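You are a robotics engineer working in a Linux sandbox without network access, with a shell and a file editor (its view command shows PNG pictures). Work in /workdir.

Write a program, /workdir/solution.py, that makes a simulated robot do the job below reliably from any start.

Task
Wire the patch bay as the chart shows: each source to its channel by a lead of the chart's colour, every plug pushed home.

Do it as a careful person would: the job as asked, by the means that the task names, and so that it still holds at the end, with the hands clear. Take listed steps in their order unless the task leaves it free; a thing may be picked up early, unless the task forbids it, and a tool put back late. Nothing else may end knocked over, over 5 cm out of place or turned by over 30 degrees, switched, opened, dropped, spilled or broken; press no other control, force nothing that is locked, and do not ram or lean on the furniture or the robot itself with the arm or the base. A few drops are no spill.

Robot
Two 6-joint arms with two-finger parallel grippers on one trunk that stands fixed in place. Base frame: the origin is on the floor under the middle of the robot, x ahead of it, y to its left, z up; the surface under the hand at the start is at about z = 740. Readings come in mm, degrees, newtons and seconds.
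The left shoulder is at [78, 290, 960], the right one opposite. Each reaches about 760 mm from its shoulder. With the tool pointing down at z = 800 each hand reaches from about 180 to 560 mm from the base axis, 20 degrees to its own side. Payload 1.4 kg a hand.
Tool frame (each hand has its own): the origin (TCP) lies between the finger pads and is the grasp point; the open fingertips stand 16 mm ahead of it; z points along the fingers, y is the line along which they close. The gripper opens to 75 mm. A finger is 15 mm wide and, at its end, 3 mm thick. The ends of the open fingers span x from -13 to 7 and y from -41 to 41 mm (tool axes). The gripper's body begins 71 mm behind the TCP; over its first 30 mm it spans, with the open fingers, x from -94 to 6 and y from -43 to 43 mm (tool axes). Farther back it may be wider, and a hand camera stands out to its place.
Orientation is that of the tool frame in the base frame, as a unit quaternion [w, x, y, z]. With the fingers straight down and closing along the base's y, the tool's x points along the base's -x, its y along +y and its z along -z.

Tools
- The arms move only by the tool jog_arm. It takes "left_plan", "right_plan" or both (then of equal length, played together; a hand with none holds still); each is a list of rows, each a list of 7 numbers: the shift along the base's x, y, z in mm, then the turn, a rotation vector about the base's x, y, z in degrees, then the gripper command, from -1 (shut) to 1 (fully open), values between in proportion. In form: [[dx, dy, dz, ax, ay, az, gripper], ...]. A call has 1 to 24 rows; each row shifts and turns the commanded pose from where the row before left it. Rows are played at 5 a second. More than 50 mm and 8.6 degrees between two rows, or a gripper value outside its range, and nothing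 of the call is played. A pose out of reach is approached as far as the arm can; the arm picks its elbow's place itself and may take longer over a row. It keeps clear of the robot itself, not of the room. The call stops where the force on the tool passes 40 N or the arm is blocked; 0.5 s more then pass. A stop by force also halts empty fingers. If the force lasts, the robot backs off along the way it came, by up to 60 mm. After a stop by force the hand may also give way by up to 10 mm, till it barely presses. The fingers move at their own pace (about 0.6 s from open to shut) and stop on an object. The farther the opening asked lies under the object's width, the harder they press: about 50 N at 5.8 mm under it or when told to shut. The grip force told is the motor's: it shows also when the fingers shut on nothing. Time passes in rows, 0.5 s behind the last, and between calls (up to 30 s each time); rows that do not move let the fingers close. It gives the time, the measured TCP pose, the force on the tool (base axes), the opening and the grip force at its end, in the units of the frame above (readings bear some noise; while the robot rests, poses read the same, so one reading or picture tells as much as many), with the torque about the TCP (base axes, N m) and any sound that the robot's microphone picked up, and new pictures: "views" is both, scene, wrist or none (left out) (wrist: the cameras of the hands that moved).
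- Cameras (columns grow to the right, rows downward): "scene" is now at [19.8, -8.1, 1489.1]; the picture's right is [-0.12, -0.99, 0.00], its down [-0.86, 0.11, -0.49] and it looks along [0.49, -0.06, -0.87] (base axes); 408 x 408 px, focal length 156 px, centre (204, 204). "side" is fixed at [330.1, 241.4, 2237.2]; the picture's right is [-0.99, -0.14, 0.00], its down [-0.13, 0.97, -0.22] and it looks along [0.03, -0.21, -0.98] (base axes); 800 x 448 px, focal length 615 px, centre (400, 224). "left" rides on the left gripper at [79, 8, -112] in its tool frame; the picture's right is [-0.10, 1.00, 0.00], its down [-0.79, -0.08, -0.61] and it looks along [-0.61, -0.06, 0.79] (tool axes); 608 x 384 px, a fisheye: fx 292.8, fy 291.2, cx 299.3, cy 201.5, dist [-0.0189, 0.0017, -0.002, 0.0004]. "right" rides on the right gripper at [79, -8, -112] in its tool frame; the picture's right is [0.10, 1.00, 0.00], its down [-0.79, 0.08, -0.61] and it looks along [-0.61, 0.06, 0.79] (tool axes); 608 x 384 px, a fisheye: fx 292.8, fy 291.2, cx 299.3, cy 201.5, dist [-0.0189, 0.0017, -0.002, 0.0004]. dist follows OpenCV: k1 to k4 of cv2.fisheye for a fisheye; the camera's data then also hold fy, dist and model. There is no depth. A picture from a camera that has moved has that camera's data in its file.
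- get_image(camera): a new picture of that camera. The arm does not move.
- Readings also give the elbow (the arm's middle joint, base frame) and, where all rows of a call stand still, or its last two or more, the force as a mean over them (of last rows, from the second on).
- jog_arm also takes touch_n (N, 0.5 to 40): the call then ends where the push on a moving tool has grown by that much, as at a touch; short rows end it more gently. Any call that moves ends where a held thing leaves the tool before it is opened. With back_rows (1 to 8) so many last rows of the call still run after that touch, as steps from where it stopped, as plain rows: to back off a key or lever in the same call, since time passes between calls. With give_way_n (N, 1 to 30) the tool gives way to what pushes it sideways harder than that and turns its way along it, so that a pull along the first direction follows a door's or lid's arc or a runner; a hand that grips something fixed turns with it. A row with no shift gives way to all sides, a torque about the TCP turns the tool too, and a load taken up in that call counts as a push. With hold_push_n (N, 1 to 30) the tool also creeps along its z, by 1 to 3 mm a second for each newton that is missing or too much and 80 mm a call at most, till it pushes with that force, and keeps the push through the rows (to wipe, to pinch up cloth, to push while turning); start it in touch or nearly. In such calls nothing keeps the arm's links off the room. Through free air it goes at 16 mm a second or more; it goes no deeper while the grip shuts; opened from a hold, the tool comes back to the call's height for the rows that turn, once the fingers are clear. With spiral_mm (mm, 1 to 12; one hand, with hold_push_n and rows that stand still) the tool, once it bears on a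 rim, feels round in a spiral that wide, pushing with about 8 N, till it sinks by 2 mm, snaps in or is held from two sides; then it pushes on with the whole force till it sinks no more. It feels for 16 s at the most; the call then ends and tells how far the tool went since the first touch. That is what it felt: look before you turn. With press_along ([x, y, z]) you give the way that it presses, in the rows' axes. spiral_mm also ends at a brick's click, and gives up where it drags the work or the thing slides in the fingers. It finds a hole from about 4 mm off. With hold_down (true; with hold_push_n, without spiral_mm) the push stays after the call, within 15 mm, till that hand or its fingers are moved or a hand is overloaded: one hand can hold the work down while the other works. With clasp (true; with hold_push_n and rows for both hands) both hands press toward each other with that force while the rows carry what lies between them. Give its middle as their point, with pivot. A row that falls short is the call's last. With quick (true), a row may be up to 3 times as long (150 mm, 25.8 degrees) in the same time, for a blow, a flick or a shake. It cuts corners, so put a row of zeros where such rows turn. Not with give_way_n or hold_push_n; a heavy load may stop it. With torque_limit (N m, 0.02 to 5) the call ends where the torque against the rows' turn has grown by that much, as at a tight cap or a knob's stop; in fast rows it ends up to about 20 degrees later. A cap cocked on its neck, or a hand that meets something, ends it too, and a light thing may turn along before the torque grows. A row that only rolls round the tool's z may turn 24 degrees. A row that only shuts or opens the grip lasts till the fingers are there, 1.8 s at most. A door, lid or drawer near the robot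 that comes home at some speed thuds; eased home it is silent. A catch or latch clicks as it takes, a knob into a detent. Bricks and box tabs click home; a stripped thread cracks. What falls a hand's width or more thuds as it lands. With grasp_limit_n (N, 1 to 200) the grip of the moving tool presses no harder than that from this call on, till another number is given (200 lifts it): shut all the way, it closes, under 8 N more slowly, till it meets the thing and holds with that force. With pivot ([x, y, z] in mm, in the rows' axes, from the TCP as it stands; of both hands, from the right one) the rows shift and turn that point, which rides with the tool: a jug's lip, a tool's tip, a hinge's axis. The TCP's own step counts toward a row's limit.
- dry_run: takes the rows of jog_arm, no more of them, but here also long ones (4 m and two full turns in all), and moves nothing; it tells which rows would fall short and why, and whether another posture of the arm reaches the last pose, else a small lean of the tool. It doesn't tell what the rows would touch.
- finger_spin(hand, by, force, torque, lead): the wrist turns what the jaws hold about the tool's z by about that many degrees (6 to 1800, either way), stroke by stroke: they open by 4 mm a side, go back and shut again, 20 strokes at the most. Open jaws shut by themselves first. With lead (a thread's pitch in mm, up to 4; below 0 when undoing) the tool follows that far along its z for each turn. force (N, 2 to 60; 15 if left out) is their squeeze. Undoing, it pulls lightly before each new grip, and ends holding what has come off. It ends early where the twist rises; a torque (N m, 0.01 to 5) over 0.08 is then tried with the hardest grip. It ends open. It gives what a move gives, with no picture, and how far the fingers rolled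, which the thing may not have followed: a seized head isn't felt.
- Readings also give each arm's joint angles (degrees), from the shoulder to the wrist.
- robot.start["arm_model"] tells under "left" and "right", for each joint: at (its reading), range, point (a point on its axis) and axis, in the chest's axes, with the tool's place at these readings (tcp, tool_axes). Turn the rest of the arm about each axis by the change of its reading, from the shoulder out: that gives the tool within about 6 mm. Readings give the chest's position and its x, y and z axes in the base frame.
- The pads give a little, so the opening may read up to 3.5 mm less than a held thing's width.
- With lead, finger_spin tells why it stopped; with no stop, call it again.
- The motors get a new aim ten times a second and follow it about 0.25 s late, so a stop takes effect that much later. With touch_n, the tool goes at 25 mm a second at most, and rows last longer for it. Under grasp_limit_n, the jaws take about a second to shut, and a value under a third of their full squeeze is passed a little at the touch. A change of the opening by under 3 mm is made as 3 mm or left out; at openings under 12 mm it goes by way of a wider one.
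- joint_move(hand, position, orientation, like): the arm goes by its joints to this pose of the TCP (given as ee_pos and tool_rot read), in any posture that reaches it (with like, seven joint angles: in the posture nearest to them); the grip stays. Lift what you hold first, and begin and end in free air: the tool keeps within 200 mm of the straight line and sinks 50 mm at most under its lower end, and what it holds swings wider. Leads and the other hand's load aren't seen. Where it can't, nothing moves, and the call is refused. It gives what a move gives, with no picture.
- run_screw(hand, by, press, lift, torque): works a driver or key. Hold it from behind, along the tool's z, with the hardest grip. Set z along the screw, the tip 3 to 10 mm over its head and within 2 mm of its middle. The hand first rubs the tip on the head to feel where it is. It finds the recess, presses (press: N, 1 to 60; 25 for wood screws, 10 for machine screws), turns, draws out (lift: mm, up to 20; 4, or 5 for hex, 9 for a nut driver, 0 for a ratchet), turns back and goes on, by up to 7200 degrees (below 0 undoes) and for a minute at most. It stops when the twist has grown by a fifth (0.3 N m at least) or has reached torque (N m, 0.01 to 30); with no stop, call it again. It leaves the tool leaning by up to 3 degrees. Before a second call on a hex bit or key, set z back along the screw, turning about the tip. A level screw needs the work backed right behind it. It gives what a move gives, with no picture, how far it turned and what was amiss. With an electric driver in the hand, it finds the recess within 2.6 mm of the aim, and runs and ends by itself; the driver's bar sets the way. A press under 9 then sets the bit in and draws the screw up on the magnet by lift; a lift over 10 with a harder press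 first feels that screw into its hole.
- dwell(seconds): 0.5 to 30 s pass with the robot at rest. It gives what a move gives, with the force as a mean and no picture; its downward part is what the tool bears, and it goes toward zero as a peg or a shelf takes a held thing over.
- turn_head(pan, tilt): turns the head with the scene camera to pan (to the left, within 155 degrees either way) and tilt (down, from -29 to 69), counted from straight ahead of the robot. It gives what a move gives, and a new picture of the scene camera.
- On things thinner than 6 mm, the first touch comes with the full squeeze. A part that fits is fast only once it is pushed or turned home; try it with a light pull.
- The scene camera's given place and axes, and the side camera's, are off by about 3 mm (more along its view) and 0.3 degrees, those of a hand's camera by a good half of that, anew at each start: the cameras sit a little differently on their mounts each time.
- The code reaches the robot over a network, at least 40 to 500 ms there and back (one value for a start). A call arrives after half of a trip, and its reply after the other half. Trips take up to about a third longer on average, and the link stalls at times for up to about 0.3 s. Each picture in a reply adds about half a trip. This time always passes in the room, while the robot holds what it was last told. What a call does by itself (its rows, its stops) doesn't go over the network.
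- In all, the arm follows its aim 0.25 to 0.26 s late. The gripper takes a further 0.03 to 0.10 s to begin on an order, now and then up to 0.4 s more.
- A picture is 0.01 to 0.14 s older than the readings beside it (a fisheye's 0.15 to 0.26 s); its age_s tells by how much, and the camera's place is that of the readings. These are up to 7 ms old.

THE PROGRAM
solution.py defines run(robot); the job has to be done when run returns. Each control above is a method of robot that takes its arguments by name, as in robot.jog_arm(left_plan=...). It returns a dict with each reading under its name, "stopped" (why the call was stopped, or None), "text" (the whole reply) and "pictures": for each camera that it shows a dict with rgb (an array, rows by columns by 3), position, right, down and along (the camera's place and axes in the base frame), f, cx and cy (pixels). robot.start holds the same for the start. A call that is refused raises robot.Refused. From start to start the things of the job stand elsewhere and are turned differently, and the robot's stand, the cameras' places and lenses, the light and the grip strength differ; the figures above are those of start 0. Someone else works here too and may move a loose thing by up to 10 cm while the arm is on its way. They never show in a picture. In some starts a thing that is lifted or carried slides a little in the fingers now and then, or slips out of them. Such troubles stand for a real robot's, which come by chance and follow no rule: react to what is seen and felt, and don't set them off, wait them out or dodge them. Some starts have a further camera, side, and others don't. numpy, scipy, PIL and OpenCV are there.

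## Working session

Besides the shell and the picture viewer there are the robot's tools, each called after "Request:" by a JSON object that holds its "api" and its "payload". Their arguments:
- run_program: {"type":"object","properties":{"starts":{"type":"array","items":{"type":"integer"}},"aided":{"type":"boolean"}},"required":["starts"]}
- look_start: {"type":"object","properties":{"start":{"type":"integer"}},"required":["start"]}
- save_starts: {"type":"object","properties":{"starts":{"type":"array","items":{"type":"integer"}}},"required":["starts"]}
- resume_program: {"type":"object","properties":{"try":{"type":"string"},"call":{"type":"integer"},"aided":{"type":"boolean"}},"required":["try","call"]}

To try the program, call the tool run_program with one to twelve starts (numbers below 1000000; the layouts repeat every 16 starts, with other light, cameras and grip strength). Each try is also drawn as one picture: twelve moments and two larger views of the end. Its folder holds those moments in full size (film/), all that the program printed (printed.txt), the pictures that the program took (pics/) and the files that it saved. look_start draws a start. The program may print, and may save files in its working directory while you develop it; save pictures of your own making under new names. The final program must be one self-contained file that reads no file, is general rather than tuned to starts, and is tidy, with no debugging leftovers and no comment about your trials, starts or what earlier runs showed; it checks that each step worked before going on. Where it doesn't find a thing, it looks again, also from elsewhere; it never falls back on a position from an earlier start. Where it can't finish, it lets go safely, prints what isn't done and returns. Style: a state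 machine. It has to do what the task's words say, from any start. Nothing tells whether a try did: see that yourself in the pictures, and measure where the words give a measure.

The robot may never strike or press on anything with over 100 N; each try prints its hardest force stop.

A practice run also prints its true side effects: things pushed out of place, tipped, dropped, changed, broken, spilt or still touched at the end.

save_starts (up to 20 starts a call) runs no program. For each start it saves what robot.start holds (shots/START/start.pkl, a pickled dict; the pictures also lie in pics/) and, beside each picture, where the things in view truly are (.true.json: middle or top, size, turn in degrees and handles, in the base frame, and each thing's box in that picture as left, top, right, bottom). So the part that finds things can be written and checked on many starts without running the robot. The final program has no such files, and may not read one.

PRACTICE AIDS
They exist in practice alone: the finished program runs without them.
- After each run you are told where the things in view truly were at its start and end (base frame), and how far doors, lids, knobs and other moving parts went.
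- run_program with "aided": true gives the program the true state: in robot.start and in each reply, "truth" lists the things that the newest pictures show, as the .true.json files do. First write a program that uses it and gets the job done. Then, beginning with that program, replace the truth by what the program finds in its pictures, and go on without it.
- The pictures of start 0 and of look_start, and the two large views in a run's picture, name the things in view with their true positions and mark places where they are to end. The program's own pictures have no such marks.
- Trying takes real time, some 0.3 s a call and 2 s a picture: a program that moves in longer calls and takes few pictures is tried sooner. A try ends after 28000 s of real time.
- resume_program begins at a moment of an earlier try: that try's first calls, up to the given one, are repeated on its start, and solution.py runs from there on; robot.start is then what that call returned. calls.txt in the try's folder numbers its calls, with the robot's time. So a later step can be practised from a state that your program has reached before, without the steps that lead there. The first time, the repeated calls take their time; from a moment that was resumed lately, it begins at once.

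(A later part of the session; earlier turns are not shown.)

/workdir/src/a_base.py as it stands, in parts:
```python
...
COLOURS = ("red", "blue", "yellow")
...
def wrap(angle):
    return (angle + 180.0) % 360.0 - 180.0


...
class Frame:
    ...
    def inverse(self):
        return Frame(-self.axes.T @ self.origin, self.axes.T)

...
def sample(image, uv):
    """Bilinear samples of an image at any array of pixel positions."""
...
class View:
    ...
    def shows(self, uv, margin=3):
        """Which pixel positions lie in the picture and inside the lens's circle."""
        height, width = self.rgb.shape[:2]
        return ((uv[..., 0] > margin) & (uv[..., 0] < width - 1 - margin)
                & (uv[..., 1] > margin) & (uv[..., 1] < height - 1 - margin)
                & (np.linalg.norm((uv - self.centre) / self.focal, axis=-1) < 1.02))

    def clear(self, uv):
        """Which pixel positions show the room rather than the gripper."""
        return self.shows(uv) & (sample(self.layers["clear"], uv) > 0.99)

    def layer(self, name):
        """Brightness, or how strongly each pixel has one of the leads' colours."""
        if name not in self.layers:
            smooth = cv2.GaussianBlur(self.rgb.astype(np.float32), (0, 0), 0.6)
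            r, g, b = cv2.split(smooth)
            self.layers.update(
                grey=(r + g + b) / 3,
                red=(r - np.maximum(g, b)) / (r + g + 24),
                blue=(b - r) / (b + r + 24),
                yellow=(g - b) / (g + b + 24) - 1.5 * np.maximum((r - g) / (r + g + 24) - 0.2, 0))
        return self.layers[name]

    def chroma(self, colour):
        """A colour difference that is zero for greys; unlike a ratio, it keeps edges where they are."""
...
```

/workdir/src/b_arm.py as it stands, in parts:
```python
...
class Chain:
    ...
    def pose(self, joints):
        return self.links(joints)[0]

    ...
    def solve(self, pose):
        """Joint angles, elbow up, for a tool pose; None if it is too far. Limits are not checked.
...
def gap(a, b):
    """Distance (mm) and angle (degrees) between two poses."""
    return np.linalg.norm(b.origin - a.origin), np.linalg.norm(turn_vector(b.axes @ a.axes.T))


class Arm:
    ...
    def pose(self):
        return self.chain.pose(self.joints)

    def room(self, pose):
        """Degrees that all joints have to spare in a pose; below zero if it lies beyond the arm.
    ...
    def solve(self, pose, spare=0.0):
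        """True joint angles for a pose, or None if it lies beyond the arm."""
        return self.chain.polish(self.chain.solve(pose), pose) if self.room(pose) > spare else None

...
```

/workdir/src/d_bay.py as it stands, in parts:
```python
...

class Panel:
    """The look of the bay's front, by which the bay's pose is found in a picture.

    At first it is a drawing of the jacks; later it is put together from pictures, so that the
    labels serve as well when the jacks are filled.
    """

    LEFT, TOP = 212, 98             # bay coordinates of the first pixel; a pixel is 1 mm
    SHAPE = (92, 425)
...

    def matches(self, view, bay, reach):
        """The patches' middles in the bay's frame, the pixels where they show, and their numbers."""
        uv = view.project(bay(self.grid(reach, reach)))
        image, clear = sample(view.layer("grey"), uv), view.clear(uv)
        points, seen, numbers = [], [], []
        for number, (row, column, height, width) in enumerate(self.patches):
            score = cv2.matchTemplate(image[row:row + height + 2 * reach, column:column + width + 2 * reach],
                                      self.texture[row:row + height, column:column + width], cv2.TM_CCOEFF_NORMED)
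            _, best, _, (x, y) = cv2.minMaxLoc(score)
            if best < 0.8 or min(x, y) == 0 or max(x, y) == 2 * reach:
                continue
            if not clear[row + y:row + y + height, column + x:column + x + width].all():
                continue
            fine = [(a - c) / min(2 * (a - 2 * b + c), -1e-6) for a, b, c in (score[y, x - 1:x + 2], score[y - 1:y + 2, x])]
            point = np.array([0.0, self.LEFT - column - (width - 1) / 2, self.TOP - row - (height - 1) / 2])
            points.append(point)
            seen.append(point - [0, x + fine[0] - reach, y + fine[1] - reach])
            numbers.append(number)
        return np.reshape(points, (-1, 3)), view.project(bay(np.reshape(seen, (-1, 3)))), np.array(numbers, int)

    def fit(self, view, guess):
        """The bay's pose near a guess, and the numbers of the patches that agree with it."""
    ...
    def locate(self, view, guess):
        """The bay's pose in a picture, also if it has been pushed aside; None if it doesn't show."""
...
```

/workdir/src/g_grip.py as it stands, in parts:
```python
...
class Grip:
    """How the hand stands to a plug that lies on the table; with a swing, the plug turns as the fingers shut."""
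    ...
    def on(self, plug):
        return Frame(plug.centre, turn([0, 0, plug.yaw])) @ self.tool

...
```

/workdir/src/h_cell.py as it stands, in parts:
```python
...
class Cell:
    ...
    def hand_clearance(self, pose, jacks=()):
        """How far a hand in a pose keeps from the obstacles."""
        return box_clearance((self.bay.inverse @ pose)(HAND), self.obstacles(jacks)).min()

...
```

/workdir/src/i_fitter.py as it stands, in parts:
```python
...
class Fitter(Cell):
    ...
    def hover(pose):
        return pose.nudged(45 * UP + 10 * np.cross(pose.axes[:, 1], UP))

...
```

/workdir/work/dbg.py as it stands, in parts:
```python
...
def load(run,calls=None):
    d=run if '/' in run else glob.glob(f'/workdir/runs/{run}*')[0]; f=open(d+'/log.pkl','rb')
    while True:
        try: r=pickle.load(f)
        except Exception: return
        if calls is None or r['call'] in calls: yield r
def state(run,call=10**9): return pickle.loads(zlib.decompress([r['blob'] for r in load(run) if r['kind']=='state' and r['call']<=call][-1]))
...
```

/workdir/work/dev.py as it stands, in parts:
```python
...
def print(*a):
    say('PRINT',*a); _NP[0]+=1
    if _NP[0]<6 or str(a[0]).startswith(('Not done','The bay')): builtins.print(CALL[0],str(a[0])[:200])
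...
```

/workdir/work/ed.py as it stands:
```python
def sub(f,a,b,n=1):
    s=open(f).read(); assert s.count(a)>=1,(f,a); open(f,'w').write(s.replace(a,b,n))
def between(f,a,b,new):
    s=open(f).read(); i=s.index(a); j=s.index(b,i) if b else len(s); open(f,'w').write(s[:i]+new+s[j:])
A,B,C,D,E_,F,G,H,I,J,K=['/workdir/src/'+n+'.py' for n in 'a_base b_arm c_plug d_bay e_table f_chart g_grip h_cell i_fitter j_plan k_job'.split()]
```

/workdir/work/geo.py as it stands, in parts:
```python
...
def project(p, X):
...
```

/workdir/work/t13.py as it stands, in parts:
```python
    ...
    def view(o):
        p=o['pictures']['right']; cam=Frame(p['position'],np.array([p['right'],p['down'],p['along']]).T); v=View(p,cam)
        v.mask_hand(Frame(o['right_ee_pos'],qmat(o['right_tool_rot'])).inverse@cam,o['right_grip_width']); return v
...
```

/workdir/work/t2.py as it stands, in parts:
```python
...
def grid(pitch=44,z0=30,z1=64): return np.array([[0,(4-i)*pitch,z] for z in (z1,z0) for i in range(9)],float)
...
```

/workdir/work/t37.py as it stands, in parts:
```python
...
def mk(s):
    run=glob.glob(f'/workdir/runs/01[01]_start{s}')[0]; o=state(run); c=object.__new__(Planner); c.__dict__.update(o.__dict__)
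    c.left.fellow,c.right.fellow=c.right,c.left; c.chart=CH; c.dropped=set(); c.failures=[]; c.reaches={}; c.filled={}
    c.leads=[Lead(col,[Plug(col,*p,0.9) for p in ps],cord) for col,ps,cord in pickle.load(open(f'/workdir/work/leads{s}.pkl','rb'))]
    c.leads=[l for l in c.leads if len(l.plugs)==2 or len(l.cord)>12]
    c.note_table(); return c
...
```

```bash
cd /workdir; cat > work/t50.py <<'E'
exec(open('/workdir/work/dbg.py').read())
for run in ('019_start0','019_start3','019_start11'):
    J=state(run,30); txt=open('/workdir/runs/'+run+'/out.txt').read().split('\n')
    bl={int(l[1:].split()[0]) for l in txt if 'blocked' in l and 'PRINT' not in l}; out=[]
    for r in load(run):
        if r['kind']=='call' and r['who'][-2:]==['seat','press']:
            a=J.left if r['hand']=='left' else J.right
            d,g=gap(a.chain.pose(r['aim']),a.chain.pose(r['reading']))
            if d>135 or r['call'] in bl: out.append('%d%s:%.0f/%.1f'%(r['call'],'B'*(r['call'] in bl),d,g))
    print(run,' '.join(out))
E
python3 work/t50.py; grep -E "^\[(57[4-9]|58[0-2]) " runs/019_start0/out.txt | cut -c1-210; for s in 0 3 11; do grep -E "STATE seat_state|TIP|STATE check|DEPTH" runs/019_start$s/out.txt | awk '/seat_state/{printf " | ";on=1} /check_state/{on=0} /TIP/{if(on){gsub(/\[/," ");printf "%s:%s ",$4,$5}} /DEPTH/{printf "D%.0f ",$5}'; echo; done
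```

```text
019_start0 44:151/31.6 45:170/34.8 46:169/34.9 109:142/30.9 110:154/33.9 139:148/32.5 140:152/33.2 155:136/29.9 178:140/30.8 179:164/35.7 180:161/35.0 207:154/32.5 579:172/33.6 580:177/34.8 581B:185/34.9 608:157/32.1 609B:175/35.2 680:165/33.4 681B:179/34.6 712:159/33.0 750:155/31.9 751B:179/36.1 967:161/34.3
019_start3 42:151/31.1 43:174/36.0 71:164/34.8 97:160/34.1 125:142/29.8 126:169/35.0 155:163/32.8 156:170/34.2 157:175/35.4 213:154/32.4 214:156/32.4 240:139/28.2 241:165/33.6 266:148/30.7 267B:175/35.4 297:160/33.8 298:162/34.3
019_start11 46:164/32.7 47:176/35.4 75:138/29.0 76:163/33.8 259:160/33.8 286:138/27.6 287:163/32.4 315:156/34.2 347:159/31.3 348:162/31.3
[574 1811s]   r enter_state/enter/press [ 413.6 -258.7  784.6] [-2.6 43.1  0.8] lag [-0.9  0.1 -2.7 -5.4  0.8 -0.5] F [-6.24, 0.7, -0.97] w 12.2 PIC  
[574 1811s] TIP 17 [12.1  0.4  0.5] held [-5.  -0.5  0.2] pitch -0.8 yaw -0.4 q 0.79 dir [0.4 1. ] bay [468.7 -86.1 793.1] -3.2
[574 1811s] STATE seat_state
[575 1817s]   l seat/hold_bay/move/follow [ 511.7 -115.6  886.1] [-69.   39.5  -1.3] lag [ 0.6  1.4 -0.8  0.6  0.9  0.8] F [-7.3, 6.3, -1.4] w 0.0   
[576 1818s]   l seat/hold_bay/move/follow [ 511.9 -114.1  857.7] [-68.4  40.   -1.2] lag [-0.3 -0.2  1.1 -2.   0.7 -0.8] F [6.2, -5.0, 0.9] w 0.0   
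[577 1821s]   l seat_state/seat/hold_bay/press [ 511.5 -116.8  850.7] [-70.8  40.    0.2] lag [ 0.2  9.2  5.  12.5  4.3  0.5] F [-2.1, 3.0, 19.9] w 0.0   
[578 1825s]   r seat_state/seat/press [ 427.5 -259.5  786.6] [-2.6 43.4  0.9] lag [ -1.   -1.7  -3.6 -17.8   2.2  -0.5] F [-11.54, 1.73, 1.0] w 12.2 PIC  
[578 1825s] TIP 17 [23.4  0.5  0.5] held [-4.3 -0.3 -0.2] pitch -1.4 yaw -0.3 q 0.80 dir [ 0.5 -0.3] bay [471.8 -86.2 794.2] -3.2
[579 1829s]   r seat_state/seat/press [ 438.8 -260.2  787.4] [-2.8 43.5  0.9] lag [ -1.4  -2.7  -5.6 -25.1   2.7  -0.9] F [-17.52, 2.71, -0.58] w 12.2 PIC  
[579 1829s] TIP 17 [31.2  0.5  0.4] held [-6.  -0.3  0. ] pitch -0.6 yaw -0.4 q 0.83 dir [0.  0.6] bay [473.8 -86.7 795.8] -3.2
[580 1833s]   r seat_state/seat/press [ 439.7 -260.3  787. ] [-2.8 41.8  0.9] lag [ -1.4  -1.7  -6.1 -26.9   2.9  -1. ] F [-20.61, 2.17, 2.56] w 12.2 PIC  
[580 1833s] TIP 17 [34.1  1.  -0.4] held [-3.8 -0.2 -0.5] pitch 1.1 yaw -0.1 q 0.81 dir [0.7 1. ] bay [474.1 -86.8 795.3] -3.3
[581 1836s]   r seat_state/seat/press [ 438.  -262.9  786.1] [-1.8 41.3  0.2] lag [ -1.5  -1.5  -8.  -25.2   3.6  -0.9] F [-0.8, 1.8, -1.2] w 12.2 PIC stopped in row 11 (right hand): the arm was blocked; the co
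[581 1836s] PRINT SEAT: the right arm: stopped in row 11 (right hand): the arm was blocked; the commanded pose is now the measured one
[581 1836s] STATE recover_state
[582 1838s]   r recover_state/relax [ 436.  -261.9  784.9] [-1.4 40.8  0.3] lag [-0.  -0.  -0.  -0.2  0.2  0. ] F [-0.41, 0.87, -0.6] w 12.2   
 | 14:22.7 14:30.2 14:33.9 14:33.4 D31  | 12:27.3 12:36.2 12:38.9 12:34.7 D30  | 3:22.3 3:28.2 3:31.1 3:30.6 D28  | 3:30.1 3:31.5 D28 D28  | 3:31.9 3:33.7 3:36.6 3:34.4 D30  | 10:30. 10:34.3 10:33.7 D31  | 1:33. 1:33.3 D30  | D24 D24  | D30  | 17:23.4 17:31.2 17:34.1 D30  | 7:23.6 7:33.8 D30  | 15:33. 15:33.3 D30  | D10  | 8:21.4 8:29.3 D29  | 13:24.1 13:33.9 13:32.9 D30  | 6:28.1 6:31.4 D30  | D20  | 11:33.3 D30  | 4:22.3 4:32.7 4:33. D31 D30 D31 D32 D31 D30 D31 D31 D29 D31 D30 D30 D30 D31 D31 D32 D30 D29 D30 D30 D30 D30 D30 D29 D31 D30 D30 D30 D0 D30 D31 D30 D30 D31 D29 D30 D30 D30 D30 D29 D30 D28 D29 
 | 14:23.9 14:35.1 14:33.3 D30  | 12:23.6 12:31.2 12:32.2 D31  | 3:23.3 3:33.7 3:33.3 D31  | 11:26.1 11:36.8 11:37. D31  | 9:22.5 9:29.8 9:36.6 9:37. D30  | 2:32.9 2:34.4 D30  | 10:25.8 10:33.4 10:35. 10:32. D30  | 0:26.5 0:36.1 0:35. D31  | 1:25.4 1:35.7 D29  | 13:25.9 13:33.5 13:36. 13:35.3 D30 D30 D31 D31 D29 D31 D30 D30 D30 D31 D30 D32 D0 D30 D32 D30 D30 D31 D29 D31 D30 D31 D31 D31 D30 D30 D30 
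 | 14:22.8 14:31.6 14:30.9 D31  | 11:29.4 11:36.3 11:37.5 D31  | 10:32.3 10:33.3 D31  | 0:22.7 0:34.5 0:34.1 D31  | 12:30.4 12:34.1 12:35.1 D30  | 1:27.2 1:31.8 1:32.9 D30  | 13:24.7 13:34.6 13:36.3 13:35.9 D30 D0 D0 D30 D30 D30 D31 D30 D31 D31 D31 D31 D30 D31 D30 D30 D30 D30 D30 
```

```bash
cd /workdir; cat > work/t51.py <<'E'
exec(open('/workdir/work/t37.py').read().split("if __name__")[0])
G={}
def grip(t,r,s):
    if (t,r,s) not in G: G[t,r,s]=Grip(t,r,s)
    return G[t,r,s]
for s in range(14):
    c=mk(s); out=[]
    for l in c.leads:
        p=min(l.plugs,key=lambda p:p.centre[0]); b=c.bay.inverse(p.centre)
        if b[0]<60: continue
        arm=c.left if b[1]>0 else c.right; res=[]
        for tilts,maxs in (((42,),20),((5,20,35,45),0),((5,20,35,45),20),((5,20,35,45),40)):
            best=None
            for r in (0,5,10,15,20,25,30,35,40,45,50):
                ok=[]
                for t,sg,sw,fl in itertools.product(tilts,(1,-1),range(-maxs,maxs+1,10),(0,180) if len(tilts)>1 else (0,)):
                    g=grip(t,sg*r,wrap(sw+fl)); pose=g.on(p)
                    if arm.room(pose)>2 and arm.room(c.hover(pose))>0 and c.hand_clearance(pose)>6 and arm.chain.solve(pose)[2]<150: ok.append((abs(sw),t,fl,round(arm.chain.solve(pose)[2])))
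                if ok: best=(r,)+min(ok); break
            res.append('%s'%(best and ','.join(map(str,best))))
        if res[0] is None or not res[0].startswith('0'): print(s,l.colour[0],arm.hand[0],p.centre[:2].round(),round(p.yaw),'|',' | '.join(res))
print(c.right.chain.low,c.right.chain.high,c.right.chain.zero)
E
python3 work/t51.py
```

```text
0 r r [ 613. -416.] 88 | 10,20,42,0,46 | 10,0,5,0,42 | 10,0,5,0,42 | 0,30,45,0,35
1 y l [637. 209.] -118 | 20,20,42,0,45 | 30,0,5,180,70 | 15,10,20,0,31 | 5,40,35,0,33
2 r r [ 610. -440.] 123 | None | 25,0,5,180,42 | 25,0,5,180,42 | 5,40,35,180,76
3 y l [672. 252.] -110 | 25,20,42,0,45 | 40,0,20,0,72 | 20,20,35,0,31 | 10,40,45,0,40
4 y l [617. 176.] -105 | 5,20,42,0,43 | 10,0,20,0,29 | 5,20,35,0,40 | 0,30,35,0,40
5 r r [ 620. -317.] 106 | 10,20,42,0,29 | 10,0,5,0,46 | 10,0,5,0,46 | 0,40,35,0,39
5 y l [664. 318.] -90 | 10,20,42,0,31 | 20,0,20,0,42 | 10,20,45,0,32 | 0,40,45,0,47
6 r r [ 668. -507.] 50 | 10,20,42,0,42 | 20,0,35,0,37 | 10,20,45,0,48 | 0,30,45,0,38
7 r r [ 621. -312.] 129 | None | 20,0,5,180,45 | 20,0,5,180,45 | 0,40,35,180,77
7 y l [701. 262.] -75 | 10,20,42,0,38 | 20,0,45,0,35 | 10,20,45,0,44 | 0,40,45,0,48
9 y l [639. 151.] -105 | 10,20,42,0,41 | 20,0,5,0,49 | 10,20,35,0,37 | 0,40,45,0,53
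9 r r [ 640. -468.] 102 | None | None | 20,20,20,0,34 | 15,40,35,0,36
10 r r [ 639. -329.] 92 | 10,20,42,0,47 | 15,0,5,0,47 | 10,20,20,0,37 | 0,30,45,0,37
11 b r [ 536. -505.] 91 | 10,20,42,0,49 | 0,0,5,0,47 | 0,0,5,0,47 | 0,0,5,0,47
11 r r [ 663. -500.] 96 | 35,20,42,0,36 | None | 25,20,20,0,28 | 20,40,35,0,35
12 r r [ 590. -336.] 100 | 5,20,42,0,47 | 5,0,20,0,35 | 0,20,20,0,32 | 0,20,20,0,32
13 y l [635. 313.] -119 | None | 20,0,5,180,44 | 10,10,5,0,30 | 0,30,35,180,65
13 r r [ 668. -327.] 98 | 20,20,42,0,46 | 25,0,20,0,48 | 20,10,20,0,40 | 5,40,45,0,41
[-148.  -88.    2.  -88.    2. -118.] [173. 118. 175.  88. 178. 118.] [-29.59   5.41  95.34  79.35  90.78 -29.07]
```

```bash
cd /workdir; cp -r src work/src_v19; cat > work/t52.py <<'E'
exec(open('/workdir/work/dbg.py').read())
# agreeing patches for all close frames, tracking as the program does
for run in sys.argv[1:]:
    J=state(run,30); bay=J.bay; out=[]; t=time.time(); n=0
    for r in load(run):
        if r['kind']!='call' or r['view'] is None: continue
        w=r['who']; v=r['view']
        if 'lay' in w or 'bring' in w:
            b=J.panel.locate(v,J.bay)
            if b is not None: bay=b
            out.append('|%d%s'%(r['call'],'' if b is not None else 'X'))
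        elif 'enter' in w or 'seat' in w:
            b,a=J.panel.fit(v,bay); n+=1
            if len(a)>=5: bay=b
            out.append(str(len(a)))
    print(run,' '.join(out),'%.2fs each'%((time.time()-t)/n))
E
python3 work/t52.py 019_start0 019_start3
cat > work/e1.py <<'E'
exec(open('/workdir/work/ed.py').read())
sub(D,'''class Panel:''','''def correlation(image, mask, template, least):
    """Normalised correlation of a template with the unmasked pixels; zero where under `least` of its contrast shows."""
    ones, template = np.ones_like(template), template - template.mean()
    count, a, aa, b, bb, ab = (cv2.matchTemplate(mask * weight, factor, cv2.TM_CCORR) for weight, factor in (
        (1, ones), (image, ones), (image ** 2, ones), (1, template), (1, template ** 2), (image, template)))
    count = np.maximum(count, 1)
    aa, bb = aa - a * a / count, bb - b * b / count
    return (bb > least * np.sum(template ** 2)) * (ab - a * b / count) / np.sqrt(np.maximum(aa * bb, 1e-6))


class Panel:''')
between(D,'    def matches(','            fine =','''    def matches(self, view, bay, reach, least=0.5):
        """The patches' middles in the bay's frame, the pixels where they show, and their numbers."""
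        uv = view.project(bay(self.grid(reach, reach)))
        image = sample(view.layer("grey"), uv) / 100 - 1
        mask = np.float32(view.clear(uv) & (sample(view.layer("coloured"), uv) < 0.5))
        points, seen, numbers = [], [], []
        for number, (row, column, height, width) in enumerate(self.patches):
            window = np.s_[row:row + height + 2 * reach, column:column + width + 2 * reach]
            score = correlation(image[window], mask[window], self.texture[row:row + height, column:column + width], least)
            _, best, _, (x, y) = cv2.minMaxLoc(score)
            if best < 0.8 or min(x, y) == 0 or max(x, y) == 2 * reach or not score[y - 1:y + 2, x - 1:x + 2].all():
                continue
''')
sub(A,'''        """Brightness, or how strongly each pixel has one of the leads' colours."""''','''        """Brightness, how strongly each pixel has one of the leads' colours, or whether it lies at any of them."""''')
sub(A,'''(r + g + 24) - 0.2, 0))
''','''(r + g + 24) - 0.2, 0))
            strongest = np.max([self.layers[colour] for colour in COLOURS], 0)
            self.layers["coloured"] = cv2.dilate(np.float32(strongest > 0.22), np.ones((5, 5)))
''')
E
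python3 work/e1.py; python3 work/t52.py 019_start0 019_start3
```

```text
019_start0 |34 29 31 34 35 35 35 35 |78 37 35 44 |98 30 31 33 31 35 33 32 |127 37 38 39 36 39 39 39 39 39 39 40 39 39 40 |196 16 21 19 13 12 11 |265 23 22 18 13 13 |293 0 0 0 9 8 |352 0 0 |569 0 0 13 12 12 12 13 |598 22 23 24 25 22 22 |628 14 13 13 13 12 14 14 |656 18 19 18 18 18 18 |700 10 12 12 13 15 15 15 |728 15 17 19 16 17 16 16 17 18 16 16 19 19 18 19 |771 0 9 |804 0 0 0 0 0 0 |841 0 9 |873 9 10 8 10 10 10 8 |912 0 10 10 9 11 9 |956 18 19 17 17 17 17 0.11s each
019_start3 |32 31 31 33 35 35 36 |60 28 29 31 33 33 32 |86 38 39 39 40 40 40 |115 27 26 27 30 32 32 |144 0 0 0 22 22 19 18 19 |174 33 34 34 30 31 |201 0 19 17 13 14 13 13 15 |230 3 0 23 21 16 16 |255 27 29 27 26 26 24 24 |285 22 20 19 23 23 22 22 22 |366 26 27 27 26 26 27 25 26 26 26 27 25 26 25 26 26 27 24 |433X |458X |483X |508X |533X |557X |583X |610X |636X |661X |772X |797X |825X 0.21s each
019_start0 |34 35 36 39 39 38 40 40 |78 39 39 47 |98 34 34 37 36 37 37 36 |127 41 39 40 41 41 41 41 42 42 42 42 42 42 42 |196 22 25 23 17 16 17 |265 26 26 23 13 14 |293 0 0 14 9 10 |352 14 14 |569 14 16 17 16 17 16 16 |598 25 28 28 29 28 29 |628 21 19 19 19 19 18 18 |656 24 24 24 23 23 24 |700 14 17 17 16 17 17 17 |728 19 20 24 19 19 23 20 21 24 20 23 23 23 22 24 |771 16 18 |804 15 14 14 14 13 14 |841 15 16 |873 15 13 14 16 13 14 14 |912 15 14 13 13 14 11 |956 23 24 23 24 21 21 0.38s each
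019_start3 |32 33 37 37 38 36 40 |60 33 34 36 37 37 37 |86 43 42 44 44 44 44 |115 15 32 32 32 32 32 |144 0 0 0 25 25 21 22 22 |174 35 36 37 34 34 |201 0 23 23 19 17 14 17 17 |230 28 30 26 23 20 20 |255 29 30 30 29 29 28 29 |285 22 24 23 25 25 25 25 25 |366 26 26 27 27 23 27 25 26 26 26 27 27 29 29 26 25 24 25 |433X |458X |483X |508X |533X |557X |583X |610X |636X |661X |772X |797X |825X 0.48s each
```

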